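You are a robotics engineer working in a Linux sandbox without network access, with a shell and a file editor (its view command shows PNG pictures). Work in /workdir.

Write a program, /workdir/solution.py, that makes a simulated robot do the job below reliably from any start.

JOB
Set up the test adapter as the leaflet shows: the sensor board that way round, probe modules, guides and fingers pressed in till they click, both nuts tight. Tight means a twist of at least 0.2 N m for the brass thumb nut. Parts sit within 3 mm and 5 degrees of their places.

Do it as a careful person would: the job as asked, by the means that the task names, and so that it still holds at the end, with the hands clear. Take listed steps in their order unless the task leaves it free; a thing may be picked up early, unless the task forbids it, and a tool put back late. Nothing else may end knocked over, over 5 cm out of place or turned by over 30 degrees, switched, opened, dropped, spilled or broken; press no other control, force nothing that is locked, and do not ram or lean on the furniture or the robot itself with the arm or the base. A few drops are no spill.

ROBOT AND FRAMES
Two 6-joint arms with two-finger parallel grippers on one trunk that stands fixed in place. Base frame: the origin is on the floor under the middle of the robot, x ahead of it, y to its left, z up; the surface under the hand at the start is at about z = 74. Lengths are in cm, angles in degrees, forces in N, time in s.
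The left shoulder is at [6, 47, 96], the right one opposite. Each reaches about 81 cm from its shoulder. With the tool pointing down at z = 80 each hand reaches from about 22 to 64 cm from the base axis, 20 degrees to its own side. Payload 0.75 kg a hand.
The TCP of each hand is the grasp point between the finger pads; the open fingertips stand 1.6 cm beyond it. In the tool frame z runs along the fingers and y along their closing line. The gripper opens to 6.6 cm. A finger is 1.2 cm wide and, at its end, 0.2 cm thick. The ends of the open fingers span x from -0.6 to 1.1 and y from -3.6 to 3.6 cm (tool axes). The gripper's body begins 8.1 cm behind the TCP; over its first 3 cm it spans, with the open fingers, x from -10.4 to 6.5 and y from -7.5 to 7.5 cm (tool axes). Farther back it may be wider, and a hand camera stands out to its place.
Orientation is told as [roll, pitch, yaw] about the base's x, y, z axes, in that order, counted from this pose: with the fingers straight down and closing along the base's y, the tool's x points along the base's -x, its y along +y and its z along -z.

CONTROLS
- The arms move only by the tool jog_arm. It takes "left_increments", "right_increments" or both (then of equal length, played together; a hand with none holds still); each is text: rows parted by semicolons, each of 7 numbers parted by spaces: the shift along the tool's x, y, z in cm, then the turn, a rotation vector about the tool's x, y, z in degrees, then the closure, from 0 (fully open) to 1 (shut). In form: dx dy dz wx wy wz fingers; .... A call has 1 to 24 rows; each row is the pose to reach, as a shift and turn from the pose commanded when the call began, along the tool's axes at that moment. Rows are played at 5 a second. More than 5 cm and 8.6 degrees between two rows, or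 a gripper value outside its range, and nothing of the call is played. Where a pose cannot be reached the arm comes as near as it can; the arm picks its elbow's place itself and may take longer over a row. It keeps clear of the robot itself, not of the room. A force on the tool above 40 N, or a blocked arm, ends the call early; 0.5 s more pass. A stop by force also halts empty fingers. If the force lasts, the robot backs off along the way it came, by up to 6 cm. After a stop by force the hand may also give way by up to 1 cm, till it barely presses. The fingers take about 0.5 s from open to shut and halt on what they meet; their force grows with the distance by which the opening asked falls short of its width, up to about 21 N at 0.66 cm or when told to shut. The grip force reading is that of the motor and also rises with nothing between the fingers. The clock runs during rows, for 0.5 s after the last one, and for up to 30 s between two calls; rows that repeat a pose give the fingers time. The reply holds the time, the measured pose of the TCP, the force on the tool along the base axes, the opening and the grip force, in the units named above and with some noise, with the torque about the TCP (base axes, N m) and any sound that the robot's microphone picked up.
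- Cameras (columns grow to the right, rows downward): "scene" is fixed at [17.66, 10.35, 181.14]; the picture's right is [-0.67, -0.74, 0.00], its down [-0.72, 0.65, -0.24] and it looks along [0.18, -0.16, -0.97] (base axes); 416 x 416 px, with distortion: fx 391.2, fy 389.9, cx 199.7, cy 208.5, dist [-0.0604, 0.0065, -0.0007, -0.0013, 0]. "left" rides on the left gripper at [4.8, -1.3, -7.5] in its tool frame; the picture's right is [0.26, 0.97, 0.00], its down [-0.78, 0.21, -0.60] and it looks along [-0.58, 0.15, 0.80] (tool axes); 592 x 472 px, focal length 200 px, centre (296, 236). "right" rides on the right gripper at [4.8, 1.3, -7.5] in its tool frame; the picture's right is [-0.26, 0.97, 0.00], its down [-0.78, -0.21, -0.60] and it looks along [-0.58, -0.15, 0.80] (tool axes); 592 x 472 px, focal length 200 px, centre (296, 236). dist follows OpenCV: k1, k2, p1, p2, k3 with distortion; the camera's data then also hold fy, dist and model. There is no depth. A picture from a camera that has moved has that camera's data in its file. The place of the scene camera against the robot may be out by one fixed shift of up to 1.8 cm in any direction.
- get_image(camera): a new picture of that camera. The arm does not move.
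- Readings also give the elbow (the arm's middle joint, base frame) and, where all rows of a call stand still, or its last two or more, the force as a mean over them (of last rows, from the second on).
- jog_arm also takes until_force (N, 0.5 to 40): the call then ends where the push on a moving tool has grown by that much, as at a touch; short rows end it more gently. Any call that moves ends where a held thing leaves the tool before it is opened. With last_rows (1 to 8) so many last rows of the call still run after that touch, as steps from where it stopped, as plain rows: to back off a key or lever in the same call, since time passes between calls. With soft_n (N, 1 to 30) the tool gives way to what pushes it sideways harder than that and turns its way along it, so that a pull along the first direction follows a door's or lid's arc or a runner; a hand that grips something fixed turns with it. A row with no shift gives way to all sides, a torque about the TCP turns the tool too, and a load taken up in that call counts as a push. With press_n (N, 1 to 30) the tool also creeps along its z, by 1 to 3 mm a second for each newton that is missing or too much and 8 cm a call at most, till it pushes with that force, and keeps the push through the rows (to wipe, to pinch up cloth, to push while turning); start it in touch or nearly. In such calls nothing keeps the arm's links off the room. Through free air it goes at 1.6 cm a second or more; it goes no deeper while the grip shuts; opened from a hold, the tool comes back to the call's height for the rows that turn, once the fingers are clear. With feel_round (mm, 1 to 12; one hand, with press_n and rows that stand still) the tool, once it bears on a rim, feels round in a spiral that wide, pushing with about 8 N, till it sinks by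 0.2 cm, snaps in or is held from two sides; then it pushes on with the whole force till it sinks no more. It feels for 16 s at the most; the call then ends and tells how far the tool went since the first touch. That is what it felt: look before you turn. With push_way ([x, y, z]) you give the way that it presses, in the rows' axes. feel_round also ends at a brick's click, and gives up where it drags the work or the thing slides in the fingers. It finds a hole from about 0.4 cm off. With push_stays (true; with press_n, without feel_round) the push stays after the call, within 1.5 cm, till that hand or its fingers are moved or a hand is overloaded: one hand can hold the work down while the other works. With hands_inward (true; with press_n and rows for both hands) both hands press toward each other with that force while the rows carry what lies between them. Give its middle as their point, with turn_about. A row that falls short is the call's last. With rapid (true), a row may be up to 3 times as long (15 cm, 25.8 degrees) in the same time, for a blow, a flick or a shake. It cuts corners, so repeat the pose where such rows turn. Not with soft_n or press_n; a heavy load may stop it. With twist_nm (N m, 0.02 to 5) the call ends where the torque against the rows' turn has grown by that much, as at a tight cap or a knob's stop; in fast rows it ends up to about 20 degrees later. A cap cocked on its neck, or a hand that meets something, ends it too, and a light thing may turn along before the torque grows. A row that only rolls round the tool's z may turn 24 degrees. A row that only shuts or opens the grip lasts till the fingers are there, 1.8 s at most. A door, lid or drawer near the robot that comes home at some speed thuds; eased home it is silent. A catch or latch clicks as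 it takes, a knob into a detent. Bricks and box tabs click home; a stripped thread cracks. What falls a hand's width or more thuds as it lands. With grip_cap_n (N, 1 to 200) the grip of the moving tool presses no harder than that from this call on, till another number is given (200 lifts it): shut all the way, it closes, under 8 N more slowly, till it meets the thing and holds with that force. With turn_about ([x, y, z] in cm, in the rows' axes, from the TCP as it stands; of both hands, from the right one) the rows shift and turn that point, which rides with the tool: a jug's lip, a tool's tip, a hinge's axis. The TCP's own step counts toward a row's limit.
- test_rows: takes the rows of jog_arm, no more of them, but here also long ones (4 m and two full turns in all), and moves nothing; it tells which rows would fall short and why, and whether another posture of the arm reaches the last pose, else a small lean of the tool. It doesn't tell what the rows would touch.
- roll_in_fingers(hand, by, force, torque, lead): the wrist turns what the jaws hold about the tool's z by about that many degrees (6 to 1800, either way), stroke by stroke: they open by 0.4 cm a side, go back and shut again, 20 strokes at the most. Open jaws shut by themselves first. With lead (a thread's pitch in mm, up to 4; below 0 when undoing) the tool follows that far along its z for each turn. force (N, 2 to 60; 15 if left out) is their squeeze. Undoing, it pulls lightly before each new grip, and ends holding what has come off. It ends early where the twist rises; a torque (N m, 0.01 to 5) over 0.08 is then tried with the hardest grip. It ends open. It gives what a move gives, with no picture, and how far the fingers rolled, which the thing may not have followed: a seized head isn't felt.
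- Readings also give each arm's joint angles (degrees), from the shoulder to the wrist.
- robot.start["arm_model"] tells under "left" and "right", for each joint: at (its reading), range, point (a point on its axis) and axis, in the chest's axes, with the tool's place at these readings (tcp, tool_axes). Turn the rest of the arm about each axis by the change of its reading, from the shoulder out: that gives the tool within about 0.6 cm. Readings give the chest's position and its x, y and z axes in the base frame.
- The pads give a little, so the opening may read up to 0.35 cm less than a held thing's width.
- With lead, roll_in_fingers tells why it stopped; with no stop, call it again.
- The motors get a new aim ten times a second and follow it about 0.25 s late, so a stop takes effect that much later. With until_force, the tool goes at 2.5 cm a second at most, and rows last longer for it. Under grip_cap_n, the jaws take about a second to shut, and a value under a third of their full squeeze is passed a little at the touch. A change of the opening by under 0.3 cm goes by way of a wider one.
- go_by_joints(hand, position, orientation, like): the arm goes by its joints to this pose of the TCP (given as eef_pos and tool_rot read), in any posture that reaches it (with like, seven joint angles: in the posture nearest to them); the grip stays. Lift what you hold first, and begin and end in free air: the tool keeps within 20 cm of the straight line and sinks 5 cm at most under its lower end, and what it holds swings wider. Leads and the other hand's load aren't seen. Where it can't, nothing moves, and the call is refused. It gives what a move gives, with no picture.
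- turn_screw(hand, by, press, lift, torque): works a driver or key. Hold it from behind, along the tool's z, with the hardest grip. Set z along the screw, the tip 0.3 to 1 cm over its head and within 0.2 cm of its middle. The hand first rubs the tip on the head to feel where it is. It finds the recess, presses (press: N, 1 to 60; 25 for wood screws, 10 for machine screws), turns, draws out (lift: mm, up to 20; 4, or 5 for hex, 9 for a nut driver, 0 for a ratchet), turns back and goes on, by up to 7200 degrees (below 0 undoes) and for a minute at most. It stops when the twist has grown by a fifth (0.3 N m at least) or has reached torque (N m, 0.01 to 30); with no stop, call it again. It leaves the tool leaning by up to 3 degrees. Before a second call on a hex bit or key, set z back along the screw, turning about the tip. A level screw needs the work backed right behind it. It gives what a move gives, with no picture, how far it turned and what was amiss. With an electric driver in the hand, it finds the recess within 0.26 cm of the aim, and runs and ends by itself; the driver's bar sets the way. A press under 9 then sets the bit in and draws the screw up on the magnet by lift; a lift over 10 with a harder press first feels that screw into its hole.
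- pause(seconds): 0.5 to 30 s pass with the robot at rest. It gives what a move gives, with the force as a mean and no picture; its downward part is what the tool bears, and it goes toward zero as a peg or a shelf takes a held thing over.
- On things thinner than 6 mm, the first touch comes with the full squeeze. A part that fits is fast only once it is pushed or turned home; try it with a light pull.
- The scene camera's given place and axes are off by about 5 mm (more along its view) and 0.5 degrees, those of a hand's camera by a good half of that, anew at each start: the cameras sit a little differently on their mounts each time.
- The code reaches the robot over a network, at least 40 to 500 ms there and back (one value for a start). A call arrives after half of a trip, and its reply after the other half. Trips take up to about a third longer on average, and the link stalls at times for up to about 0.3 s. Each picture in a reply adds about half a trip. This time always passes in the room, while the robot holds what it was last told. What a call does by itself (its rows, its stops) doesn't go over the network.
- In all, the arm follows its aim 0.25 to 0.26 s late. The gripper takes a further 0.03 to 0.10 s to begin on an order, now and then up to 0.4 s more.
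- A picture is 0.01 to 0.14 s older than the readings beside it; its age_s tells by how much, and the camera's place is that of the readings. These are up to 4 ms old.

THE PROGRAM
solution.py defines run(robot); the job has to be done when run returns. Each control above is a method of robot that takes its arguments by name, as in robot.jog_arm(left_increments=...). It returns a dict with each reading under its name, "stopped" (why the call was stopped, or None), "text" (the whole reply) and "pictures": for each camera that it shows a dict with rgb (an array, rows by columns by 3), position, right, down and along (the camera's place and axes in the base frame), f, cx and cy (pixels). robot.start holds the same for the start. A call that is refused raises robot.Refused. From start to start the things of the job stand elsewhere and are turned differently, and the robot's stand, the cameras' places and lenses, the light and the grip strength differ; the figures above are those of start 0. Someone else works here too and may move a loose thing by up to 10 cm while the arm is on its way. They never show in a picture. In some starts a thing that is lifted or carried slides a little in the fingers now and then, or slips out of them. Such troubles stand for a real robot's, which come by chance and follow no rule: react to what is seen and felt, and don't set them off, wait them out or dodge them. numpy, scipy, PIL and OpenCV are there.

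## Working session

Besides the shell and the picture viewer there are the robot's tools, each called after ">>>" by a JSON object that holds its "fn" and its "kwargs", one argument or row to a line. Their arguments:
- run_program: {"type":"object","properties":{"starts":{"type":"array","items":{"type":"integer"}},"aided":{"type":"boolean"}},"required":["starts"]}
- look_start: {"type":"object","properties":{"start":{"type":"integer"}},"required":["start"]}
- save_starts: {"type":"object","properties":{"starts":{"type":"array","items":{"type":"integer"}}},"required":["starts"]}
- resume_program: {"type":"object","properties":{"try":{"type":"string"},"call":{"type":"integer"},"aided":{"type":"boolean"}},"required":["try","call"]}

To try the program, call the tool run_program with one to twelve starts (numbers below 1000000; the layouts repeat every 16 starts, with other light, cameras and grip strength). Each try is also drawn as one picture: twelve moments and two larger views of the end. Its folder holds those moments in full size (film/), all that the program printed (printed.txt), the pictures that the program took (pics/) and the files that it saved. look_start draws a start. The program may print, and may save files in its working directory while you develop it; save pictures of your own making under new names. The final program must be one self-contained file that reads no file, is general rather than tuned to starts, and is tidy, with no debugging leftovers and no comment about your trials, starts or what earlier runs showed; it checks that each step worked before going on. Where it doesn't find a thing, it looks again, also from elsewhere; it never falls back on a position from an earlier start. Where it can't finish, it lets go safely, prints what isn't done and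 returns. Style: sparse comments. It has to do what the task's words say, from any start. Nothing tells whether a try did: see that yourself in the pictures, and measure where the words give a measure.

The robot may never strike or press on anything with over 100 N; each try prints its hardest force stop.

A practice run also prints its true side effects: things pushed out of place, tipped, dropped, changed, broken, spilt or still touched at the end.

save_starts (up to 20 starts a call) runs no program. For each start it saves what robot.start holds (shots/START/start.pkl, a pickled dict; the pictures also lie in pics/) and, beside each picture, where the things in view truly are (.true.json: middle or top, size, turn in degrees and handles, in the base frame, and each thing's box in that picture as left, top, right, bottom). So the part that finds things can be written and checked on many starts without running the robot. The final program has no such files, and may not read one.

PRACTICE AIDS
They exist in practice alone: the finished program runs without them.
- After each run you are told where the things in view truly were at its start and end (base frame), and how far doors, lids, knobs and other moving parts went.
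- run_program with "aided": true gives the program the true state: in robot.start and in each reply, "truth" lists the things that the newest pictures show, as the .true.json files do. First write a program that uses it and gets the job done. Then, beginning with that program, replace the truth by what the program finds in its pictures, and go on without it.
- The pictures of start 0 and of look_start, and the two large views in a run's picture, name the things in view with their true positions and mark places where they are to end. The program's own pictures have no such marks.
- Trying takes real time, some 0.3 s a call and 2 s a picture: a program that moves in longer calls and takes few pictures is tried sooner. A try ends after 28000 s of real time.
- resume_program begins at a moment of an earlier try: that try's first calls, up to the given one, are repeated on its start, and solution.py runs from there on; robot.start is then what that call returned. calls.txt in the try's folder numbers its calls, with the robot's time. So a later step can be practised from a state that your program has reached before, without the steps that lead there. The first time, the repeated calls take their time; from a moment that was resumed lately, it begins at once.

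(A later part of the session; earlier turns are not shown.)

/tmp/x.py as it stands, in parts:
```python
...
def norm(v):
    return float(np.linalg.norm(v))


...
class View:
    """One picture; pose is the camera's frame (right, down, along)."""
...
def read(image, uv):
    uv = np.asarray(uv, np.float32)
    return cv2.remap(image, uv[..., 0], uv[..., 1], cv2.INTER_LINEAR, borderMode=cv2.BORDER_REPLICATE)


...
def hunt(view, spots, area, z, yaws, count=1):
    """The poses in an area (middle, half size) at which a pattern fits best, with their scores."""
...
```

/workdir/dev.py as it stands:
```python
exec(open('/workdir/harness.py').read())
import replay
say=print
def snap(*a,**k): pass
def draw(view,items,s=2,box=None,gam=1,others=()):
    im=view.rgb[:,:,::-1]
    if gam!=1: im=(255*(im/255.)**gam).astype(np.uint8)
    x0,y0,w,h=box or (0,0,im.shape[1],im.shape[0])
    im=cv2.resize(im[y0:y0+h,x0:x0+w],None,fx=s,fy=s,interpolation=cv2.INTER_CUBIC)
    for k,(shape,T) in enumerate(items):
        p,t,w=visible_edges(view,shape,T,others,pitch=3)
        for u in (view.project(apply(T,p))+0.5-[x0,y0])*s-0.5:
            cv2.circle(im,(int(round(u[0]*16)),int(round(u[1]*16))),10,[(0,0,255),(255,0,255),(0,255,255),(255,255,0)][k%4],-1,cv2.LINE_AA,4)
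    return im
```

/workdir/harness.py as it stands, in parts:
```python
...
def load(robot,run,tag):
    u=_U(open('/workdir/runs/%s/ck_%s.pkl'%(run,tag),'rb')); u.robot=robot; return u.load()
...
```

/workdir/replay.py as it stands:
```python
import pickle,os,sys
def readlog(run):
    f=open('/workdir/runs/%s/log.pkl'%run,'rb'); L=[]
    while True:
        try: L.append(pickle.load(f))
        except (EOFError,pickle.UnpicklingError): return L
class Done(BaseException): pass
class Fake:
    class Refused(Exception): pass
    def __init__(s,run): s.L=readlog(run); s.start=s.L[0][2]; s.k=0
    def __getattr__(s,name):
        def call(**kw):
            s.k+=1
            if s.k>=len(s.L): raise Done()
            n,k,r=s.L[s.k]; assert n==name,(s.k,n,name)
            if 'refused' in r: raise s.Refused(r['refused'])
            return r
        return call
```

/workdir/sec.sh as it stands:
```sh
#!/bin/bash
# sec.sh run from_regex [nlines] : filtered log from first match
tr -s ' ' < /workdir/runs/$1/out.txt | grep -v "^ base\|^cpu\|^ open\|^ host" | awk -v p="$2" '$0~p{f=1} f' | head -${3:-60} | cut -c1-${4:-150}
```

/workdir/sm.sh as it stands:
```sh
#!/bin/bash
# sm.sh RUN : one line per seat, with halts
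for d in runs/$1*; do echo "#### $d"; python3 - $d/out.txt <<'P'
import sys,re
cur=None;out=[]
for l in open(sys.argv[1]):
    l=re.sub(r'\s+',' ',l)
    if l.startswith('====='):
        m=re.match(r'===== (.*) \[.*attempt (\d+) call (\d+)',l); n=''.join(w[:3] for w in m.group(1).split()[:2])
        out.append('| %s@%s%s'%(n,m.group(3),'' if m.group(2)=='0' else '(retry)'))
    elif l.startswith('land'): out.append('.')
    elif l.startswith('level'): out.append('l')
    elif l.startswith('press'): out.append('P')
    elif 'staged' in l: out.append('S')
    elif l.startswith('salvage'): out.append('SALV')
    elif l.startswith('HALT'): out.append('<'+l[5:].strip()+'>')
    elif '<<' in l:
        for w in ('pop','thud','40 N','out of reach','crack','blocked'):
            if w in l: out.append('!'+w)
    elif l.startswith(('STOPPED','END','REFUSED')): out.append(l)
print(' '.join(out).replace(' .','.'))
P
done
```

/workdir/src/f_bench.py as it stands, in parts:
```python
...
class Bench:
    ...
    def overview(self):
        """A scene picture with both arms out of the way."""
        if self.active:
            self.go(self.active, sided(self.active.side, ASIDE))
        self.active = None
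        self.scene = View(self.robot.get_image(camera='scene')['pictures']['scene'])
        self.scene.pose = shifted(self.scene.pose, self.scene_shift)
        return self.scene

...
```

>>> {"fn": "run_program", "kwargs": {
  "starts": [10,11,13,14,15,7,8,2]
}}

```text
start 10: the program ran to its end; ended at 1955 s after 949 calls; force stops 0; side effects: none; picture: runs/041_start10/film.png
truly, at the start (base frame, cm): white board carrier middle [39.8, 25.3, 75.8], turned -84.0 degrees; green sensor board middle [48.6, 26.2, 76.0], turned -84.0 degrees; brown bridge bar middle [56.4, 27.0, 75.7], turned -84.0 degrees; short black sleeve middle [53.6, 11.4, 74.9], turned -74.0 degrees; tall silver sleeve middle [46.6, 8.5, 75.5], turned -115.0 degrees; short black sleeve middle [54.2, -18.9, 74.9], turned -79.0 degrees; tall silver sleeve middle [51.4, -1.8, 75.5], turned -90.0 degrees; red probe module middle [37.3, -28.1, 76.1], turned -59.0 degrees; blue probe module middle [42.1, -36.4, 76.1], turned -59.0 degrees; yellow probe module middle [42.3, -25.2, 76.1], turned -59.0 degrees; yellow probe module middle [44.7, -29.3, 76.1], turned -59.0 degrees; red probe module middle [39.7, -32.3, 76.1], turned -59.0 degrees; blue probe module middle [44.6, -40.5, 76.1], turned -59.0 degrees; black board guide middle [47.1, -33.4, 75.7], turned -59.0 degrees; brass thumb nut middle [75.1, -31.2, 74.7], turned -112.0 degrees; black board guide middle [49.6, -37.6, 75.7], turned -59.0 degrees
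truly, at the end (base frame, cm): white board carrier middle [58.5, -4.2, 78.6], turned 90.0 degrees; green sensor board middle [58.6, -4.2, 79.6], turned -90.0 degrees; brown bridge bar middle [58.5, -4.2, 82.3], turned -90.0 degrees; tall silver sleeve middle [58.6, 5.3, 80.3], turned -104.0 degrees; black board guide middle [58.5, 2.7, 79.3], turned -90.0 degrees; brass thumb nut middle [58.5, 5.3, 83.5], turned 83.0 degrees; brass thumb nut middle [58.5, -13.7, 83.5], turned -86.0 degrees; white pressure finger middle [58.5, 0.0, 81.6], turned -118.0 degrees; white pressure finger middle [58.5, -8.4, 81.6], turned -26.0 degrees; orange pressure finger middle [58.5, -4.2, 82.3], turned -40.0 degrees; deep black tote middle [21.0, -86.9, 95.9], turned -90.0 degrees; parts holder middle [43.3, -32.7, 74.6], turned -60.0 degrees
yellow probe module: the grip on the yellow probe module went wrong
nut: the left arm was stopped on its way

start 11: the program ran to its end; ended at 1611 s after 841 calls; force stops 0; side effects: none; picture: runs/041_start11/film.png
truly, at the start (base frame, cm): white board carrier middle [36.2, 29.0, 75.8], turned -109.0 degrees; green sensor board middle [44.6, 26.1, 76.0], turned -109.0 degrees; brown bridge bar middle [52.0, 23.6, 75.7], turned -109.0 degrees; short black sleeve middle [47.1, -0.1, 74.9], turned -64.0 degrees; tall silver sleeve middle [49.7, 7.3, 75.5], turned -88.0 degrees; short black sleeve middle [47.8, -12.5, 74.9], turned -126.0 degrees; tall silver sleeve middle [42.3, -14.1, 75.5], turned -114.0 degrees; red probe module middle [43.9, -28.4, 76.1], turned -75.0 degrees; blue probe module middle [46.5, -37.6, 76.1], turned -75.0 degrees; yellow probe module middle [49.5, -26.8, 76.1], turned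 -75.0 degrees; yellow probe module middle [50.8, -31.4, 76.1], turned -75.0 degrees; red probe module middle [45.2, -33.0, 76.1], turned -75.0 degrees; blue probe module middle [47.7, -42.2, 76.1], turned -75.0 degrees; black board guide middle [52.1, -36.1, 75.7], turned -75.0 degrees; brass thumb nut middle [69.5, -37.9, 74.7], turned -86.0 degrees; black board guide middle [53.3, -40.7, 75.7], turned -75.0 degrees
truly, at the end (base frame, cm): white board carrier middle [58.5, -4.2, 78.6], turned -90.0 degrees; green sensor board middle [58.4, -4.1, 79.6], turned -90.0 degrees; brown bridge bar middle [58.5, -4.2, 82.3], turned -90.0 degrees; tall silver sleeve middle [58.5, 5.3, 80.3], turned -86.0 degrees; black board guide middle [58.5, 2.7, 79.3], turned -90.0 degrees; brass thumb nut middle [58.5, 5.3, 83.5], turned -116.0 degrees; brass thumb nut middle [58.5, -13.7, 83.5], turned -66.0 degrees; white pressure finger middle [58.5, 0.0, 81.6], turned -114.0 degrees; white pressure finger middle [58.5, -8.4, 81.6], turned -78.0 degrees; orange pressure finger middle [58.5, -4.2, 82.4], turned -54.0 degrees; deep black tote middle [21.0, -86.9, 95.9], turned -90.0 degrees; parts holder middle [48.8, -34.6, 74.6], turned -73.0 degrees; plate rest middle [44.3, 26.2, 74.6], turned -109.0 degrees

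start 13: the program ran to its end; ended at 164 s after 71 calls; force stops 0; side effects: none; picture: runs/041_start13/film.png
truly, at the start (base frame, cm): white board carrier middle [47.3, 30.6, 75.8], turned -94.0 degrees; green sensor board middle [56.1, 30.0, 76.0], turned -94.0 degrees; brown bridge bar middle [64.0, 29.5, 75.7], turned -94.0 degrees; short black sleeve middle [46.4, 1.1, 74.9], turned -56.0 degrees; tall silver sleeve middle [46.2, 8.4, 75.5], turned -90.0 degrees; short black sleeve middle [48.1, -3.9, 74.9], turned -117.0 degrees; tall silver sleeve middle [50.1, -12.1, 75.5], turned -126.0 degrees; red probe module middle [34.1, -28.4, 76.1], turned -55.0 degrees; blue probe module middle [39.6, -36.2, 76.1], turned -55.0 degrees; yellow probe module middle [38.8, -25.0, 76.1], turned -55.0 degrees; yellow probe module middle [41.6, -28.9, 76.1], turned -55.0 degrees; red probe module middle [36.8, -32.3, 76.1], turned -55.0 degrees; blue probe module middle [42.4, -40.1, 76.1], turned -55.0 degrees; black board guide middle [44.4, -32.8, 75.7], turned -55.0 degrees; brass thumb nut middle [63.6, -37.7, 74.7], turned -86.0 degrees; black board guide middle [47.1, -36.8, 75.7], turned -55.0 degrees
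truly, at the end (base frame, cm): white board carrier middle [47.3, 30.6, 75.8], turned -94.0 degrees; green sensor board middle [56.1, 30.0, 76.0], turned -94.0 degrees; brown bridge bar middle [64.0, 29.5, 75.7], turned -94.0 degrees; short black sleeve middle [46.4, 1.1, 74.9], turned -56.0 degrees; tall silver sleeve middle [46.2, 8.4, 75.5], turned -90.0 degrees; short black sleeve middle [48.1, -3.9, 74.9], turned -117.0 degrees; tall silver sleeve middle [50.1, -12.1, 75.5], turned -126.0 degrees; red probe module middle [34.1, -28.4, 76.1], turned -55.0 degrees; blue probe module middle [39.6, -36.2, 76.1], turned -55.0 degrees; yellow probe module middle [38.8, -25.0, 76.1], turned -55.0 degrees; yellow probe module middle [41.6, -28.9, 76.1], turned -55.0 degrees; red probe module middle [36.8, -32.3, 76.1], turned -55.0 degrees; blue probe module middle [42.4, -40.1, 76.1], turned -55.0 degrees; black board guide middle [44.4, -32.8, 75.7], turned -55.0 degrees; brass thumb nut middle [63.6, -37.7, 74.7], turned -86.0 degrees; black board guide middle [47.1, -36.8, 75.7], turned -55.0 degrees
STOPPED not found: short sleeve

start 14: the program ran to its end; ended at 1876 s after 879 calls; force stops 0; side effects: none; picture: runs/041_start14/film.png
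truly, at the start (base frame, cm): white board carrier middle [42.8, 18.9, 75.8], turned -66.0 degrees; green sensor board middle [50.9, 22.4, 76.0], turned -66.0 degrees; brown bridge bar middle [58.1, 25.6, 75.7], turned -66.0 degrees; short black sleeve middle [44.1, -1.3, 74.9], turned -95.0 degrees; tall silver sleeve middle [42.6, -5.0, 75.5], turned -103.0 degrees; short black sleeve middle [49.2, -13.0, 74.9], turned -84.0 degrees; tall silver sleeve middle [47.2, -18.5, 75.5], turned -58.0 degrees; red probe module middle [36.0, -28.7, 76.1], turned -58.0 degrees; blue probe module middle [41.1, -36.8, 76.1], turned -58.0 degrees; yellow probe module middle [40.9, -25.6, 76.1], turned -58.0 degrees; yellow probe module middle [43.4, -29.6, 76.1], turned -58.0 degrees; red probe module middle [38.5, -32.7, 76.1], turned -58.0 degrees; blue probe module middle [43.6, -40.8, 76.1], turned -58.0 degrees; black board guide middle [46.0, -33.7, 75.7], turned -58.0 degrees; brass thumb nut middle [63.3, -38.0, 74.7], turned -109.0 degrees; black board guide middle [48.5, -37.8, 75.7], turned -58.0 degrees
truly, at the end (base frame, cm): white board carrier middle [58.5, -4.2, 78.6], turned -90.0 degrees; green sensor board middle [58.5, -4.2, 79.6], turned -90.0 degrees; brown bridge bar middle [58.5, -4.3, 82.3], turned -90.0 degrees; tall silver sleeve middle [58.5, 5.3, 80.3], turned -89.0 degrees; black board guide middle [58.5, 2.7, 79.3], turned -91.0 degrees; brass thumb nut middle [58.5, -13.7, 83.5], turned -106.0 degrees; brass thumb nut middle [58.5, 5.3, 83.5], turned -170.0 degrees; white pressure finger middle [58.5, -0.1, 81.6], turned -102.0 degrees; white pressure finger middle [58.5, -8.5, 81.6], turned -78.0 degrees; orange pressure finger middle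 [58.5, -4.3, 82.3], turned -54.0 degrees; deep black tote middle [21.0, -86.9, 95.9], turned -90.0 degrees; parts holder middle [41.8, -33.3, 74.6], turned -59.0 degrees
tall sleeve: the tall sleeve is not where it was

start 15: the program ran to its end; ended at 168 s after 77 calls; force stops 0; side effects: none; picture: runs/041_start15/film.png
truly, at the start (base frame, cm): white board carrier middle [40.6, 30.3, 75.8], turned -127.0 degrees; green sensor board middle [47.7, 25.1, 76.0], turned -127.0 degrees; brown bridge bar middle [54.0, 20.3, 75.7], turned -127.0 degrees; short black sleeve middle [42.7, -1.6, 74.9], turned -112.0 degrees; tall silver sleeve middle [41.9, 4.4, 75.5], turned -59.0 degrees; short black sleeve middle [46.6, -5.8, 74.9], turned -118.0 degrees; tall silver sleeve middle [50.9, -3.2, 75.5], turned -83.0 degrees; red probe module middle [47.2, -19.3, 76.1], turned -122.0 degrees; blue probe module middle [42.2, -27.4, 76.1], turned -122.0 degrees; yellow probe module middle [52.2, -22.3, 76.1], turned -122.0 degrees; yellow probe module middle [49.6, -26.4, 76.1], turned -122.0 degrees; red probe module middle [44.7, -23.3, 76.1], turned -122.0 degrees; blue probe module middle [39.7, -31.5, 76.1], turned -122.0 degrees; black board guide middle [47.1, -30.5, 75.7], turned -122.0 degrees; brass thumb nut middle [67.0, -40.6, 74.7], turned -102.0 degrees; black board guide middle [44.6, -34.6, 75.7], turned -122.0 degrees
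truly, at the end (base frame, cm): white board carrier middle [40.6, 30.3, 75.8], turned -127.0 degrees; green sensor board middle [47.7, 25.1, 76.0], turned -127.0 degrees; brown bridge bar middle [54.0, 20.3, 75.7], turned -127.0 degrees; short black sleeve middle [42.7, -1.6, 74.9], turned -112.0 degrees; tall silver sleeve middle [41.9, 4.4, 75.5], turned -59.0 degrees; short black sleeve middle [46.6, -5.8, 74.9], turned -118.0 degrees; tall silver sleeve middle [50.9, -3.2, 75.5], turned -83.0 degrees; red probe module middle [47.2, -19.3, 76.1], turned -122.0 degrees; blue probe module middle [42.2, -27.4, 76.1], turned -122.0 degrees; yellow probe module middle [52.2, -22.3, 76.1], turned -122.0 degrees; yellow probe module middle [49.6, -26.4, 76.1], turned -122.0 degrees; red probe module middle [44.7, -23.3, 76.1], turned -122.0 degrees; blue probe module middle [39.7, -31.5, 76.1], turned -122.0 degrees; black board guide middle [47.1, -30.5, 75.7], turned -122.0 degrees; brass thumb nut middle [67.0, -40.6, 74.7], turned -102.0 degrees; black board guide middle [44.6, -34.6, 75.7], turned -122.0 degrees
STOPPED not found: short sleeve

start 7: the program ran to its end; ended at 575 s after 275 calls; force stops 0; side effects: none; picture: runs/041_start7/film.png
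truly, at the start (base frame, cm): white board carrier middle [59.2, 24.3, 75.8], turned -57.0 degrees; green sensor board middle [66.6, 29.1, 76.0], turned -57.0 degrees; brown bridge bar middle [73.2, 33.5, 75.7], turned -57.0 degrees; short black sleeve middle [49.4, -11.5, 74.9], turned -115.0 degrees; tall silver sleeve middle [42.0, -9.0, 75.5], turned -129.0 degrees; short black sleeve middle [49.2, 5.7, 74.9], turned -91.0 degrees; tall silver sleeve middle [48.4, -18.0, 75.5], turned -55.0 degrees; red probe module middle [46.9, -23.5, 76.1], turned -127.0 degrees; blue probe module middle [41.2, -31.2, 76.1], turned -127.0 degrees; yellow probe module middle [51.6, -26.9, 76.1], turned -127.0 degrees; yellow probe module middle [48.7, -30.8, 76.1], turned -127.0 degrees; red probe module middle [44.1, -27.3, 76.1], turned -127.0 degrees; blue probe module middle [38.3, -35.0, 76.1], turned -127.0 degrees; black board guide middle [45.8, -34.6, 75.7], turned -127.0 degrees; brass thumb nut middle [58.8, -27.4, 74.7], turned -125.0 degrees; black board guide middle [43.0, -38.5, 75.7], turned -127.0 degrees
truly, at the end (base frame, cm): white board carrier middle [59.2, 24.3, 75.8], turned -57.0 degrees; green sensor board middle [66.6, 29.1, 76.0], turned -57.0 degrees; brown bridge bar middle [73.2, 33.5, 75.7], turned -57.0 degrees; short black sleeve middle [58.5, -13.7, 77.1], turned -127.0 degrees; tall silver sleeve middle [42.0, -9.0, 75.5], turned -129.0 degrees; short black sleeve middle [58.6, 5.2, 83.7], turned -89.0 degrees; tall silver sleeve middle [48.4, -18.0, 75.5], turned -55.0 degrees; red probe module middle [58.4, 0.5, 77.2], turned -88.0 degrees; blue probe module middle [58.5, -1.4, 77.1], turned -88.0 degrees; yellow probe module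 middle [58.5, -3.3, 77.1], turned -90.0 degrees; yellow probe module middle [58.5, -5.2, 77.2], turned -91.0 degrees; red probe module middle [58.4, -7.1, 77.2], turned -90.0 degrees; blue probe module middle [58.4, -9.0, 77.2], turned -90.0 degrees; black board guide middle [45.8, -34.7, 75.7], turned -126.0 degrees; brass thumb nut middle [58.8, -27.4, 74.7], turned -125.0 degrees; black board guide middle [42.9, -38.6, 75.7], turned -126.0 degrees
short sleeve: no finger gets to the short sleeve
short sleeve: no finger gets to the short sleeve
short sleeve: no finger gets to the short sleeve
short sleeve: no finger gets to the short sleeve
STOPPED the short sleeve could not be fitted

start 8: the program ran to its end; ended at 1924 s after 925 calls; force stops 0; side effects: none; picture: runs/041_start8/film.png
truly, at the start (base frame, cm): white board carrier middle [45.9, 32.0, 75.8], turned -125.0 degrees; green sensor board middle [53.1, 26.9, 76.0], turned -125.0 degrees; brown bridge bar middle [59.6, 22.4, 75.7], turned -125.0 degrees; short black sleeve middle [44.8, -13.2, 74.9], turned -98.0 degrees; tall silver sleeve middle [42.3, -3.4, 75.5], turned -66.0 degrees; short black sleeve middle [51.9, -18.1, 74.9], turned -71.0 degrees; tall silver sleeve middle [46.8, -18.6, 75.5], turned -64.0 degrees; red probe module middle [43.2, -25.3, 76.1], turned -115.0 degrees; blue probe module middle [39.1, -34.0, 76.1], turned -115.0 degrees; yellow probe module middle [48.4, -27.7, 76.1], turned -115.0 degrees; yellow probe module middle [46.4, -32.1, 76.1], turned -115.0 degrees; red probe module middle [41.2, -29.6, 76.1], turned -115.0 degrees; blue probe module middle [37.1, -38.3, 76.1], turned -115.0 degrees; black board guide middle [44.4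, -36.4, 75.7], turned -115.0 degrees; brass thumb nut middle [69.8, -42.1, 74.7], turned -65.0 degrees; black board guide middle [42.3, -40.8, 75.7], turned -115.0 degrees
truly, at the end (base frame, cm): white board carrier middle [58.5, -4.2, 78.6], turned -90.0 degrees; green sensor board middle [58.5, -4.1, 79.6], turned -91.0 degrees; brown bridge bar middle [58.5, -4.2, 82.3], turned 90.0 degrees; tall silver sleeve middle [58.6, 5.3, 80.3], turned -55.0 degrees; black board guide middle [58.5, 2.7, 79.3], turned 89.0 degrees; brass thumb nut middle [58.5, 5.3, 83.5], turned -96.0 degrees; brass thumb nut middle [58.5, -13.7, 83.5], turned -104.0 degrees; white pressure finger middle [58.6, 0.0, 81.6], turned -91.0 degrees; white pressure finger middle [58.5, -8.4, 81.6], turned -77.0 degrees; orange pressure finger middle [58.5, -4.2, 82.4], turned -73.0 degrees; deep black tote middle [21.0, -86.9, 95.9], turned -90.0 degrees; parts holder middle [42.7, -33.2, 74.6], turned -114.0 degrees
guide: the guide does not click

start 2: the program ran to its end; ended at 1932 s after 994 calls; force stops 0; side effects: none; picture: runs/041_start2/film.png
truly, at the start (base frame, cm): white board carrier middle [39.7, 23.4, 75.8], turned -61.0 degrees; green sensor board middle [47.4, 27.7, 76.0], turned -61.0 degrees; brown bridge bar middle [54.3, 31.6, 75.7], turned -61.0 degrees; short black sleeve middle [49.9, -11.7, 74.9], turned -71.0 degrees; tall silver sleeve middle [40.1, -2.9, 75.5], turned -79.0 degrees; short black sleeve middle [45.7, 6.2, 74.9], turned -89.0 degrees; tall silver sleeve middle [57.3, -20.7, 75.5], turned -90.0 degrees; red probe module middle [39.8, -21.6, 76.1], turned -111.0 degrees; blue probe module middle [36.4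, -30.6, 76.1], turned -111.0 degrees; yellow probe module middle [45.2, -23.6, 76.1], turned -111.0 degrees; yellow probe module middle [43.5, -28.1, 76.1], turned -111.0 degrees; red probe module middle [38.1, -26.1, 76.1], turned -111.0 degrees; blue probe module middle [34.7, -35.1, 76.1], turned -111.0 degrees; black board guide middle [41.8, -32.6, 75.7], turned -111.0 degrees; brass thumb nut middle [55.5, -31.5, 74.7], turned -77.0 degrees; black board guide middle [40.2, -37.1, 75.7], turned -111.0 degrees
truly, at the end (base frame, cm): white board carrier middle [58.5, -4.2, 78.6], turned 90.0 degrees; green sensor board middle [58.5, -4.1, 79.6], turned -90.0 degrees; brown bridge bar middle [58.5, -4.2, 82.3], turned 90.0 degrees; tall silver sleeve middle [58.6, 5.3, 80.3], turned -53.0 degrees; black board guide middle [58.5, 2.7, 79.3], turned -90.0 degrees; brass thumb nut middle [58.5, 5.3, 83.5], turned -96.0 degrees; brass thumb nut middle [58.5, -13.7, 83.5], turned -105.0 degrees; white pressure finger middle [58.5, 0.0, 81.6], turned -114.0 degrees; white pressure finger middle [58.5, -8.4, 81.6], turned -76.0 degrees; orange pressure finger middle [58.5, -4.3, 82.3], turned -69.0 degrees; deep black tote middle [21.0, -86.9, 95.9], turned -90.0 degrees; parts holder middle [40.1, -29.5, 74.6], turned -109.0 degrees; plate rest middle [47.1, 27.6, 74.6], turned -61.0 degrees
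tall sleeve: the grip on the tall sleeve went wrong
tall sleeve: the grip on the tall sleeve went wrong
tall sleeve: the grip on the tall sleeve went wrong
bar: the left arm was stopped on its way
```

```bash
cd /workdir; ./sm.sh 041
```

```text
#### runs/041_start10
| redpro@33. | blupro@65. | yelpro@91 <the grip on the yellow probe module went wrong> | yelpro@99(retry) S S. | yelpro@172. | redpro@201. | blupro@230. | shosle@260. | shosle@286. | car@314. l | gui@349. | gui@375 S. | senboa@414. | talsle@437. | talsle@464. | bar@489 S. l | nut@536. | nut@637 S <the left arm was stopped on its way> | nut@668(retry) S. | whifin@856. | orafin@893. | whifin@922. END calls 949 
#### runs/041_start11
| redpro@55. | blupro@92. | yelpro@126. | yelpro@152. | redpro@178. | blupro@207. | shosle@242. | shosle@265. | car@291. l | gui@319. | gui@350 S. | senboa@399. | talsle@425. | talsle@449. | bar@474.. l | nut@507. | nut@633. | whifin@756. | orafin@785. | whifin@813. END calls 841 
#### runs/041_start13
STOPPED not found: short sleeve  END calls 71 
#### runs/041_start14
| redpro@26. | blupro@61. | yelpro@88. | yelpro@120. | redpro@151. | blupro@176. | shosle@209. | shosle@234. | car@260. l l | gui@292. | gui@321 S. | senboa@363. | talsle@384 <the tall sleeve is not where it was> | talsle@389(retry). | talsle@431. | bar@458 S. l | nut@507.. | nut@661. | whifin@797. | orafin@826. | whifin@854. END calls 879 
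#### runs/041_start15
STOPPED not found: short sleeve  END calls 77 
#### runs/041_start2
| redpro@36. | blupro@71. | yelpro@102. | yelpro@138. | redpro@169. | blupro@201. | shosle@233. | shosle@261. | car@289. l | gui@323. | gui@348 S. | senboa@398 !pop. | talsle@423. | talsle@452 <the grip on the tall sleeve went wrong> | talsle@464(retry) SALV <the grip on the tall sleeve went wrong> | talsle@481(retry) SALV !pop <the grip on the tall sleeve went wrong> | talsle@498(retry) SALV. | bar@567 S <the left arm was stopped on its way> | bar@578(retry) S. l | nut@635. | nut@748. | whifin@895. | orafin@925. | whifin@963. END calls 994 
#### runs/041_start7
| redpro@38. | blupro@70. | yelpro@98. | yelpro@129. | redpro@159. | blupro@185. | shosle@214. | shosle@237. P <no finger gets to the short sleeve> | shosle@262(retry) P <no finger gets to the short sleeve> | shosle@265(retry) P <no finger gets to the short sleeve> | shosle@268(retry) P <no finger gets to the short sleeve> STOPPED the short sleeve could not be fitted  END calls 275 
#### runs/041_start8
| redpro@25. | blupro@54. | yelpro@84. | yelpro@119. | redpro@154. | blupro@181. | shosle@206. | shosle@229. | car@255. l | gui@286. | gui@311 S.. <the guide does not click> | gui@367(retry) !pop. | senboa@406. | talsle@432. | talsle@458. | bar@484 S. l l P | nut@551. | nut@660. | whifin@835. | orafin@865. | whifin@890. END calls 925 
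```

```bash
cd /workdir && ./sec.sh 041_start2 "===== guide .0" 135 175 | grep -v "^ cand\|^#" | awk 'NR>14' 
```

```text
plan guide direct 2.52 ('left', -69.6, 43)
go right [ 24. -56. 100.] floor 81.0 least 1.00 wanted 0.90 22
go left [42. -9.54 80.71] floor 81.0 least 1.00 wanted 0.90 28
sight guide share 0.75 n 49 tint 1.00 [-0.03 0.07 -0.03 0. 0.01 0.63] #71
 hover [ 0.12 -0.11 2.11] slant 0.16 2.3
 hover [ 0.01 -0.05 1.91] slant 0.16 1.2
grip 3.25 of 3.39 [ 0.1 0.01 -0.07] [ 0.11 -0.04 -0.13 -0.27 -0.12 0.12]
 held 0.55 0.55 n 36 [-0.13 -0.01 -0.06 0.38 -0.45 0.38] 3.25 #72
go left [58.84 3.45 83.38] floor 83.5 least 0.48 wanted 0.38 13
 held 0.56 0.56 n 31 [-0.14 -0.01 -0.07 -0.22 -2.15 -0.25] 3.25 #73
 hover [0.08 0.03 0.48] slant 0.06 2.2
 hover [ 0.07 -0.07 0.57] slant 0.06 2.6
 hover [0.11 0.14 0.63] slant 0.06 1.9
 hover [0. 0.1 0.59] slant 0.06 3.4
land (0, 0) [ 0.05 0.09 -0.06] 2.7 [-0.13 0.19 -0.04]
 push 4 0 [ 0.01 0.18 -0.37] 4.5
 held 0.70 0.70 n 30 [-0.12 0. -0.05 0.05 -0.16 0.06] 3.25 #74
 seen [-0.06 0.16 -0.43] lean 2.1
 << 394 jog_arm None heard: snap
 bear 4 0 [ 0.05 0. -0.09] [-2.7, 0.6, 6.0]
 release 4.19 4.18 [-0.01 0.06 -0.22 0.1 0.02 -0.07]
examine ['0.87', '0.86', '0.75', '0.64', '0.47', '0.53', '0.46', '0.41'] 24 tint 1.00 [ 0.01 -0.01 0.06 0.03 -0.5 -0.04] ['snap'] #75
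CHECKPOINT s10 call 398 t 725.8
===== sensor board [0. 0. 2.6] attempt 0 call 398
plan sensor board direct 3.34 ('left', -38.6, 47)
go left [47.38 27.08 81.54] floor 81.0 least 1.00 wanted 0.90 17
sight sensor board share 0.80 n 174 tint 0.74 [ 0.37 0.88 0.02 0.05 -0.07 -1.04] #76
go left [47.24 28.04 81.56] floor 0.0 least 1.00 wanted 0.90 4
sight sensor board share 0.79 n 165 tint 0.69 [-0.01 -0.01 -0. 0.03 -0.06 0.02] #77
 hover [ 0.1 -0.04 2.06] slant -0.04 3.4
grip 3.70 of 3.84 [ 0.13 -0.05 -0. ] [ 0.15 -0.11 -0.02 -0.11 -0.31 0.2 ]
 held 0.66 0.79 n 135 [-0.01 -0.01 -0.14 0.26 0.59 0.04] 3.7 #78
go left [58.67 -3.59 84.18] floor 86.0 least 1.01 wanted 1.00 21
 held 0.78 0.78 n 133 [-0. -0.01 -0.13 0.39 0.49 0.21] 3.7 #79
 hover [-0.02 0.1 0.48] slant 0.07 2.2
 hover [-0.06 0.11 -0.12] slant 0.07 2.3
 hover [-0.01 -0.04 0.43] slant 0.07 2.8
 << 418 jog_arm None heard: pop
land (0, 0) [ 0.14 0.03 -0.43] 1.8 [-0.39 0.18 0.39]
 held 0.67 0.67 n 114 [ 0.05 -0.01 -0.08 3.11 1.62 2.77] 3.69 #80
 seen [ 0.02 0.02 -0.51] lean 1.1
 lower 0.00 [ 0.11 -0. 0.23 -0.33 -0.25 0.15] [2.5, -2.3, 3.4]
 release 5.24 5.20 [-0.1 0.05 -0.38 0.46 0.16 -0.33]
examine ['0.79', '0.79', '0.78'] 93 tint 0.53 [ 0.04 -0.02 -0.02 0.27 -1.74 -0.1 ] ['pop'] #81
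CHECKPOINT s11 call 423 t 768.6
===== tall sleeve [ 0. -9.5 2.6] attempt 0 call 423
plan tall sleeve direct 0.65 ('right', 0, 19)
go left [ 24. 56. 100.] floor 81.0 least 1.00 wanted 0.90 27
go right [40.48 -2.71 81.22] floor 81.0 least 1.00 wanted 0.90 24
sight tall sleeve share 0.78 n 40 tint 1.00 [ 0.18 0.1 -0. -0. 0. 0. ] #82
 hover [-0.04 -0.01 1.78] slant 0.08 3.7
grip 1.66 of 1.76 [-0.04 0.02 0.14] [-0.05 -0. 0.07 0.08 0.24 -0.24]
 held 0.73 0.73 n 36 [-0.02 -0. 0.04 0.03 0.42 -0.01] 1.66 #83
go right [ 59.15 -13.43 89.86] floor 81.0 least 1.46 wanted 1.00 12
 held 0.79 0.79 n 39 [-0.01 0.01 0.04 0.01 0.74 -0. ] 1.66 #84
 hover [-0.13 0.08 0.53] slant 0.00 2.7
 hover [0.03 0.11 0.65] slant 0.00 2.6
 hover [ 0. -0.02 0.7 ] slant 0.00 2.8
land (0, 0) [-0.11 -0.09 -0.65] 2.3 [-0.14 0.03 -0.11]
 held 0.75 0.75 n 37 [-0.01 0.01 0.04 0.02 0.91 -0.01] 1.66 #85
 seen [-0.07 -0.08 -0.7 ] lean 0.3
 lower 3.85 [-0.07 -0.04 3.81 -0.06 -0.09 -0.01] [0.7, 0.2, 3.2]
 lower 2.60 [-0.06 -0.05 2.41 -0.09 0.09 -0.12] [-1.2, -0.2, 2.5]
 lower 1.35 [-0.02 -0.01 1.24 -0.05 -0. -0.19] [0.2, 0.2, 3.0]
 lower 0.10 [-0.06 -0.03 0.2 0.05 -0.18 -0.19] [1.1, 0.7, 2.7]
 release 3.16 3.18 [-0.16 -0.07 -0.54 -0.22 0.69 -0.08]
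examine ['0.83', '0.90'] 29 tint 1.00 [-0.03 0. 0.09 -0.36 -1.18 -0. ] [] #86
CHECKPOINT s12 call 452 t 820.6
===== tall sleeve [0. 9.5 2.6] attempt 0 call 452
plan tall sleeve direct 1.03 ('left', 0, 31)
go right [ 24. -56. 100.] floor 86.0 least 1.00 wanted 0.90 23
go left [57.4 9.76 81.29] floor 81.0 least 1.00 wanted 0.90 24
sight tall sleeve share 0.32 n 18 tint 1.00 [ 0.37 1.07 -0.01 0. 0. 0.01] #87
go left [57.77 10.84 81.29] floor 0.0 least 1.00 wanted 0.90 3
sight tall sleeve share 0.38 n 21 tint 1.00 [ 0.05 0.14 -0. 0. -0. 0. ] #88
 hover [-0.04 -0.07 1.75] slant 0.10 2.6
grip 0.00 of 1.76 [0.01 0. 0.05] [-0.05 0.14 -0.32 0.32 0.09 0.18]
HALT the grip on the tall sleeve went wrong
===== tall sleeve [0. 9.5 2.6] attempt 1 call 464
go left [56.11 13.52 87.99] floor 81.0 least 1.00 wanted 0.90 14
go left [55.84 11.69 84.7 ] floor 0.0 least 1.00 wanted 0.90 7
plan tall sleeve direct inf
salvage left 324 23 3.461553027159595
go left [55.19 6.08 82.31] floor 81.0 least 1.00 wanted 0.90 6
 hover [0.13 0.11 1.85] slant 0.05 2.1
 hover [-0.02 -0.03 1.94] slant 0.05 2.6
grip 0.00 of 3.46 [-0.04 -0.02 -0.2 ] [ 0.67 0.99 -0.22 0.26 0.16 1.83]
HALT the grip on the tall sleeve went wrong
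===== tall sleeve [0. 9.5 2.6] attempt 2 call 481
go left [53.48 10.43 87.99] floor 81.0 least 1.00 wanted 0.90 9
go left [52.43 7.04 87.36] floor 81.0 least 1.00 wanted 0.90 13
```

```bash
cd /workdir && ./sec.sh 041_start7 "===== short sleeve .0. 9" 32 175;  ./sec.sh 041_start13 "^found nut" 60 175 | grep -v "^#" | head -40
```

```text
===== short sleeve [0. 9.5 0. ] attempt 0 call 237
plan short sleeve direct 0.73 ('left', 0, 27)
go right [ 24. -56. 100.] floor 86.0 least 1.00 wanted 0.90 24
go left [48.17 6.01 80.38] floor 81.0 least 1.00 wanted 0.90 24
sight short sleeve share 0.93 n 44 tint 1.00 [-0.03 0.08 0.01 0.01 0.01 0. ] #54
 hover [-0.01 -0.03 1.79] slant 0.12 2.8
grip 1.69 of 1.76 [-0.01 0.03 0.01] [-0.03 0.07 -0.11 0.18 0.2 -0.24]
 held 0.89 0.89 n 32 [-0.13 -0.01 -0.04 -0. 0.09 0. ] 1.69 #55
go left [57.54 5.74 88.88] floor 83.5 least 1.32 wanted 1.00 11
 held 0.96 0.96 n 34 [-0.13 -0.01 -0.04 -0.01 -0.03 0. ] 1.69 #56
 hover [-0.14 0. 0.24] slant 0.00 1.9
 hover [ 0.03 -0.04 0.62] slant 0.00 3.7
land (0, 0) [ 0.07 0.08 -0.75] 2.5 [-0.03 0.2 0.01]
 held 0.97 0.97 n 35 [-0.13 -0.01 -0.05 -0.01 -0.04 0. ] 1.69 #57
 seen [ 0.05 0.08 -0.78] lean 0.2
 lower 6.11 [ 0.11 -0.06 6.54 0.08 -0.09 0.09] [4.0, -2.6, 10.3]
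 lower 4.61 [ 0.29 -0.24 6.28 -0.93 -1. 0.05] [-6.0, 4.8, 17.8]
 release 3.16 3.17 [-0.19 0.28 -1.8 0.96 0.9 -0.02]
examine ['0.30', '0.26', '0.27', '0.14', '0.14', '0.34', '0.37', '0.35', '0.92', '0.91', '0.89'] 42 tint 1.00 [0.06 0. 6.62 0.31 0.57 0. ] [] #58
press left inf -45 27
HALT no finger gets to the short sleeve
===== short sleeve [0. 9.5 0. ] attempt 1 call 262
examine ['0.28', '0.20', '0.21', '0.15', '0.07', '0.36', '0.38', '0.35', '0.91', '0.89', '0.90', '0.89'] 40 tint 1.00 [ 0.07 0.01 6.62 0.56 0.3 -0. ] [] #59
press left inf -45 27
HALT no finger gets to the short sleeve
===== short sleeve [0. 9.5 0. ] attempt 2 call 265
examine ['0.23', '0.20', '0.23', '0.16', '0.09', '0.38', '0.40', '0.38', '0.93', '0.93', '0.91', '0.91'] 38 tint 0.96 [ 0.04 -0. 6.66 0.33 0.23 -0. ] [] #60
press left inf -45 27
HALT no finger gets to the short sleeve
===== short sleeve [0. 9.5 0. ] attempt 3 call 268
examine ['0.26', '0.25', '0.26', '0.20', '0.16', '0.14', '0.44', '0.45', '0.91', '0.92', '0.90', '0.90'] 34 tint 0.89 [ 0.05 -0. 6.65 0.18 0.26 -0. ] [] #61
press left inf -45 27
found nut [ 55.99 -42.65 74. ] 0.0
scene nut ['1.00', '0.75']
found nut [ 63.36 -36.8 74. ] 0.0
go right [ 46.51 -13.96 88. ] floor 81.0 least 1.00 wanted 0.90 15
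 cand tall sleeve 0 [ 49.7 -12.05 74. ] score 1.00 share 0.88 n 26
 cand tall sleeve 0 [53.02 -8.2 74. ] score 0.78 share 0.45 n 12
 cand short sleeve 0 [ 52.55 -11.52 74. ] score 0.59 share 0.35 n 8
 cand tall sleeve 0 [ 49.7 -12.05 74. ] score 1.00 share 0.88 n 26
 cand tall sleeve 0 [53.02 -8.2 74. ] score 0.78 share 0.45 n 12
found tall sleeve [ 49.89 -11.9 74. ] 0.0
 cand tall sleeve 0 [53.02 -8.2 74. ] score 0.78 share 0.45 n 12
 cand tall sleeve 0 [53.02 -8.2 74. ] score 0.78 share 0.45 n 12
go right [ 51.12 -11.25 84.71] floor 81.0 least 1.00 wanted 0.90 5
 cand tall sleeve 0 [53.15 -8.5 74. ] score 0.78 share 0.31 n 10
 cand tall sleeve 0 [53.09 -6.8 74. ] score 0.76 share 0.35 n 12
go right [ 24. -56. 100.] floor 81.0 least 1.00 wanted 0.90 22
go left [46.66 9.02 88.01] floor 81.0 least 1.00 wanted 0.90 22
 cand tall sleeve 0 [45.85 8.54 74. ] score 1.00 share 0.80 n 21
 cand tall sleeve 0 [56.51 9.2 74. ] score 0.86 share 0.49 n 13
 cand short sleeve 0 [45.95 1.4 74. ] score 0.83 share 0.93 n 15
 cand short sleeve 0 [46.99 9.85 74. ] score 0.60 share 0.69 n 17
 cand tall sleeve 0 [45.85 8.54 74. ] score 1.00 share 0.80 n 21
 cand tall sleeve 0 [56.51 9.2 74. ] score 0.86 share 0.49 n 13
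found tall sleeve [45.95 8.62 74. ] 0.0
 cand short sleeve 0 [45.95 1.4 74. ] score 0.83 share 0.93 n 15
 cand short sleeve 0 [46.99 9.85 74. ] score 0.60 share 0.25 n 4
 cand short sleeve 0 [45.95 1.4 74. ] score 0.83 share 0.93 n 15
 cand short sleeve 0 [46.99 9.85 74. ] score 0.60 share 0.25 n 4
found short sleeve [46.15 1.27 74. ] -0.0
 cand short sleeve 0 [46.99 9.85 74. ] score 0.60 share 0.25 n 4
 cand short sleeve 0 [46.99 9.85 74. ] score 0.60 share 0.25 n 4
go left [ 24. 56. 100.] floor 81.0 least 1.00 wanted 0.90 22
go right [ 47.61 -32.29 88. ] floor 81.0 least 1.00 wanted 0.90 15
go right [ 63.22 -37.81 88. ] floor 81.0 least 1.00 wanted 0.90 12
go right [ 24. -56. 100.] floor 81.0 least 1.00 wanted 0.90 19
go left [47.76 28.43 88.01] floor 81.0 least 1.00 wanted 0.90 16
 cand short sleeve 0 [52.28 34.98 74. ] score 0.92 share 0.30 n 7
 cand short sleeve 0 [51.84 26. 74. ] score 0.91 share 0.43 n 10
 cand short sleeve 0 [59.31 25.49 74. ] score 0.89 share 0.45 n 9
 cand short sleeve 0 [46.94 26.4 74. ] score 0.88 share 0.33 n 8
```

```bash
cd /workdir && ./sec.sh 041_start2 "^found nut" 60 175 | grep -v "^#" | awk '!s[$0]++' | head -24; ./sec.sh 041_start15 "^found nut" 70 175 | grep -v "^#" | awk '!s[$0]++'| head -24; cat > t40.py <<'E'
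exec(open('dev.py').read())
ims=[]
for run in ('041_start13','041_start15'):
    L=replay.readlog(run); P=[(k,e) for k,e in enumerate(L) if e[0]=='get_image' and e[1]['camera']!='scene' and k>20]
    row=[]
    for k,e in P[:3]:
        v=View(e[2]['pictures'][e[1]['camera']]); im=v.rgb[:,:,::-1].copy(); cv2.putText(im,str(k),(5,20),0,.7,(0,255,255),2); row.append(im)
    ims.append(np.hstack(row))
cv2.imwrite('v/a.png',np.vstack(ims))
E
python3 t40.py
```

```text
found nut [ 62.01 -36.56 74. ] 0.0
scene nut ['1.00']
found nut [ 55.85 -31.8 74. ] 0.0
go right [ 46.56 -13.96 88.01] floor 81.0 least 1.00 wanted 0.90 15
 cand tall sleeve 0 [40.32 -2.69 74. ] score 1.00 share 0.86 n 24
 cand tall sleeve 0 [53.69 -1.64 74. ] score 0.77 share 0.45 n 11
 cand short sleeve 0 [ 50.59 -11.35 74. ] score 0.99 share 0.96 n 25
found short sleeve [ 50.45 -11.48 74. ] -0.0
found tall sleeve [40.45 -2.74 73.99] -0.0
go right [52.32 -4.87 84.73] floor 81.0 least 1.00 wanted 0.90 9
go right [ 24. -56. 100.] floor 81.0 least 1.00 wanted 0.90 24
go left [46.69 9.02 87.99] floor 81.0 least 1.00 wanted 0.90 22
 cand tall sleeve 0 [56.75 9.15 74. ] score 0.81 share 0.43 n 12
 cand short sleeve 0 [45.99 6.49 74. ] score 1.00 share 0.91 n 24
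 cand short sleeve 0 [43.31 19.7 74. ] score 0.68 share 0.62 n 4
found short sleeve [46.12 6.32 74. ] -0.0
go left [54.79 11.91 84.7 ] floor 81.0 least 1.00 wanted 0.90 6
 cand tall sleeve 0 [57.44 9.78 74. ] score 0.92 share 0.44 n 16
 cand tall sleeve 0 [57.44 8.11 74. ] score 0.73 share 0.37 n 13
found tall sleeve [57.47 9.54 74. ] -0.0
CHECKPOINT survey call 36 t 77.8
===== red probe module [0. 4.75 0. ] attempt 0 call 36
plan red probe module direct 4.89 ('right', 64, 51)
go left [ 24. 56. 100.] floor 81.0 least 1.00 wanted 0.90 23
found nut [ 52.56 -44.84 74. ] 0.0
scene nut ['1.00']
found nut [ 66.53 -39.94 74. ] 0.0
go right [ 46.55 -13.94 87.99] floor 81.0 least 1.00 wanted 0.90 15
 cand tall sleeve 0 [50.59 -3.16 74. ] score 0.88 share 0.85 n 17
 cand tall sleeve 0 [53.22 -8.27 74. ] score 0.78 share 0.45 n 12
 cand short sleeve 0 [42.4 -1.15 74. ] score 0.95 share 0.94 n 24
found short sleeve [42.59 -1.41 73.99] -0.0
found tall sleeve [50.78 -3.08 74. ] 0.0
go right [ 51.31 -11.39 84.71] floor 81.0 least 1.00 wanted 0.90 5
 cand tall sleeve 0 [53.37 -7.91 74. ] score 0.78 share 0.29 n 10
go right [ 24. -56. 100.] floor 81.0 least 1.00 wanted 0.90 22
go left [46.76 9.04 88.01] floor 81.0 least 1.00 wanted 0.90 22
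 cand tall sleeve 0 [41.49 4.46 74. ] score 1.00 share 0.82 n 24
 cand tall sleeve 0 [56.75 9.15 74. ] score 0.85 share 0.48 n 13
 cand short sleeve 0 [48.21 19.16 74. ] score 0.90 share 0.31 n 7
 cand short sleeve 0 [47.09 19.54 74. ] score 0.87 share 0.35 n 9
 cand short sleeve 0 [53.39 15.27 74. ] score 0.81 share 0.43 n 8
found tall sleeve [41.74 4.54 73.99] 0.0
go left [52.85 17.19 84.01] floor 81.0 least 1.00 wanted 0.90 6
 cand short sleeve 0 [53.37 15.49 74. ] score 0.74 share 0.35 n 7
go left [ 24. 56. 100.] floor 81.0 least 1.00 wanted 0.90 21
go right [ 47.65 -32.29 87.99] floor 81.0 least 1.00 wanted 0.90 15
go right [ 63.27 -37.81 87.99] floor 81.0 least 1.00 wanted 0.90 12
```

View /workdir/v/a.png

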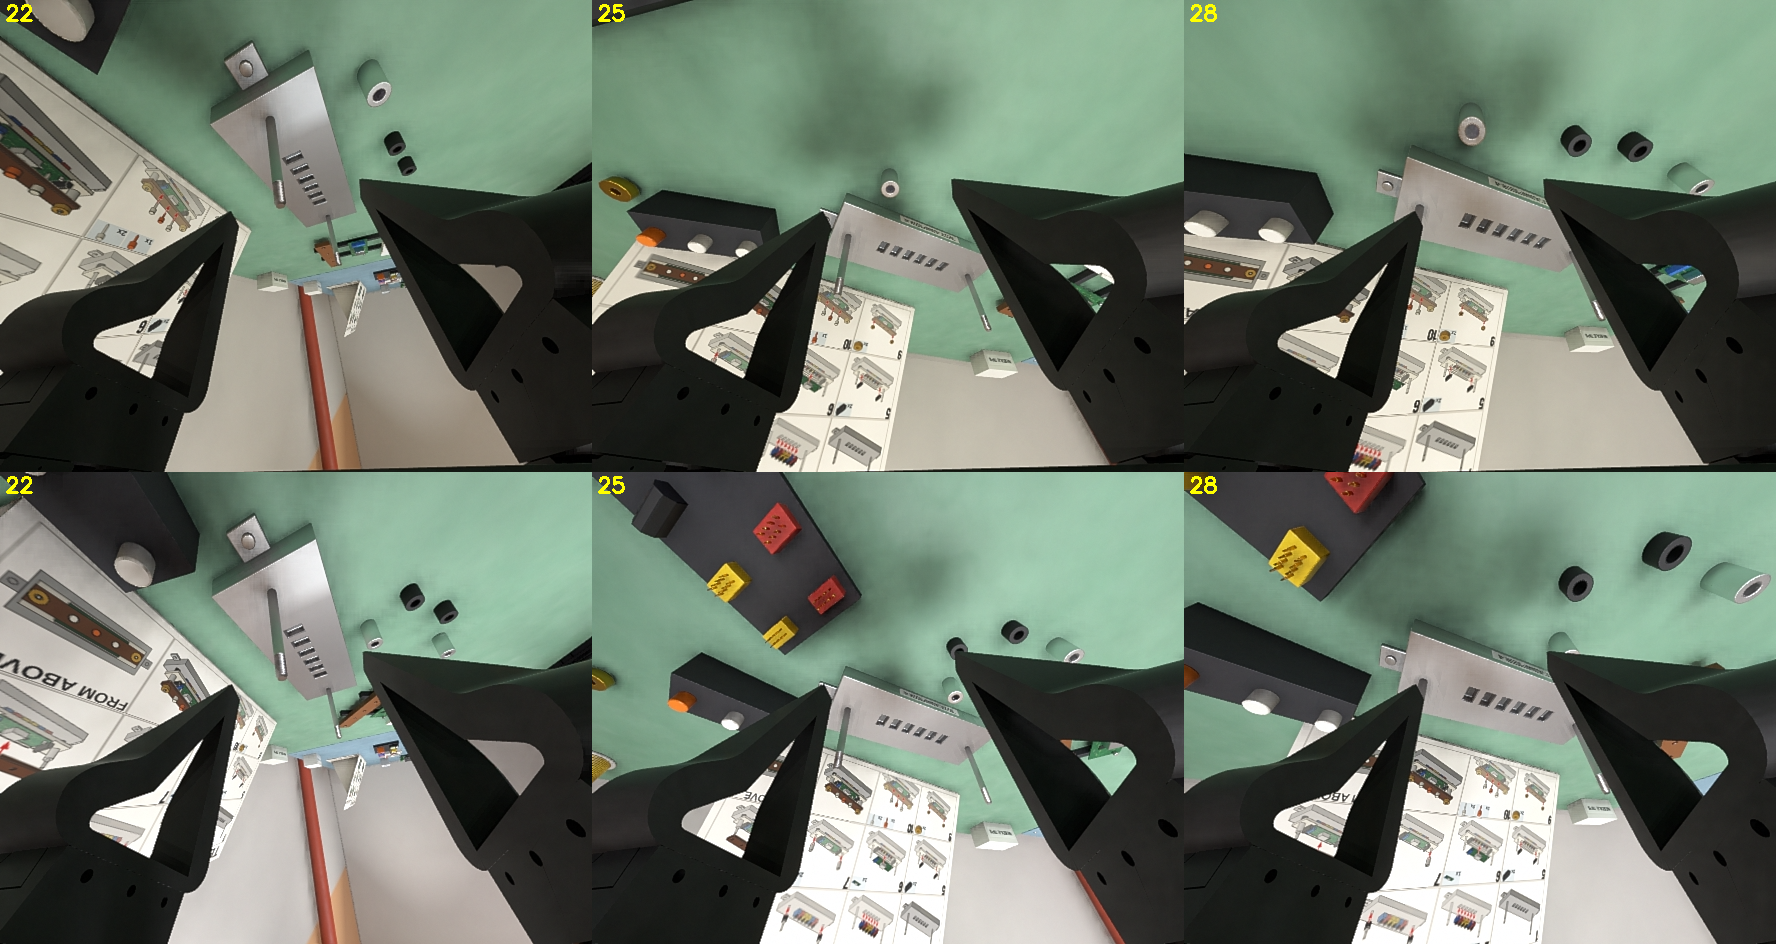

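```bash
cd /workdir && cat > t40.py <<'E'
exec(open('dev.py').read())
import json
S=pickle.load(open('scenes.pkl','rb'))
for run in S:
    n=run.split('start')[1]; d=json.load(open(glob.glob('shots/%s/pics/*scene.true.json'%n)[0])); d=d if isinstance(d,list) else d['things']
    v=View(S[run]); b=hunt(v,BASE.rests[0].spots,WORK_AREA,TABLE,np.arange(-90,90,6))[0]; sh=np.array([58.5,-4.2])-b[1][:2,3]
    out=[]
    for kind,name in ((SHORT_SLEEVE,'short'),(TALL_SLEEVE,'tall')):
        tr=[np.array(t['middle'][:2]) for t in d if t['name'].startswith(name)]
        f=hunt(v,kind.rests[0].spots,WORK_AREA,TABLE,np.arange(0,1),6)
        out.append(' '.join('%.2f%s'%(s,'*' if min(norm(T[:2,3]+sh-t) for t in tr)<2.5 else ' ') for s,T in f))
    print(run,' | '.join(out))
E
python3 t40.py; python3 - <<'E'
import glob,re,collections
M=collections.defaultdict(list)
for f in glob.glob('/workdir/runs/0[34][0189]_*/out.txt'):
    c=[]
    for l in open(f):
        m=re.match(r'\s+cand (.*?) (\d) \[(.*?)\] score (\S+) share (\S+) n (\d+)',l)
        if m: c.append((m.group(1),[float(x) for x in m.group(3).split()],float(m.group(4)),float(m.group(5))))
        m=re.match(r'found (.*?) \[(.*?)\]',l)
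        if m:
            p=[float(x) for x in m.group(2).split()]
            k=[x for x in c if x[0]==m.group(1) and abs(x[1][0]-p[0])+abs(x[1][1]-p[1])<1.5]
            if k: M[m.group(1)].append(round(k[-1][2]+k[-1][3],2))
for k in M: print(k,sorted(M[k]))
E
```

```text
short sleeve [1.37, 1.57, 1.57, 1.59, 1.65, 1.72, 1.76, 1.76, 1.76, 1.78, 1.79, 1.79, 1.8, 1.8, 1.81, 1.83, 1.84, 1.84, 1.85, 1.85, 1.87, 1.88, 1.89, 1.89, 1.89, 1.9, 1.9, 1.91, 1.91, 1.91, 1.91, 1.92, 1.92, 1.92, 1.93, 1.94, 1.94, 1.95, 1.95, 1.95]
tall sleeve [1.1, 1.56, 1.61, 1.65, 1.66, 1.71, 1.72, 1.72, 1.73, 1.73, 1.73, 1.74, 1.74, 1.75, 1.75, 1.75, 1.75, 1.76, 1.78, 1.78, 1.79, 1.8, 1.8, 1.81, 1.81, 1.82, 1.82, 1.83, 1.83, 1.84, 1.84, 1.85, 1.85, 1.85, 1.85, 1.86, 1.86, 1.87, 1.87, 1.88, 1.88, 1.89]
sensor board [1.71, 1.73, 1.76, 1.76, 1.77]Traceback (most recent call last):
  File "/workdir/t40.py", line 9, in <module>
    tr=[np.array(t['middle'][:2]) for t in d if t['name'].startswith(name)]
                 ~^^^^^^^^^^
KeyError: 'middle'
```

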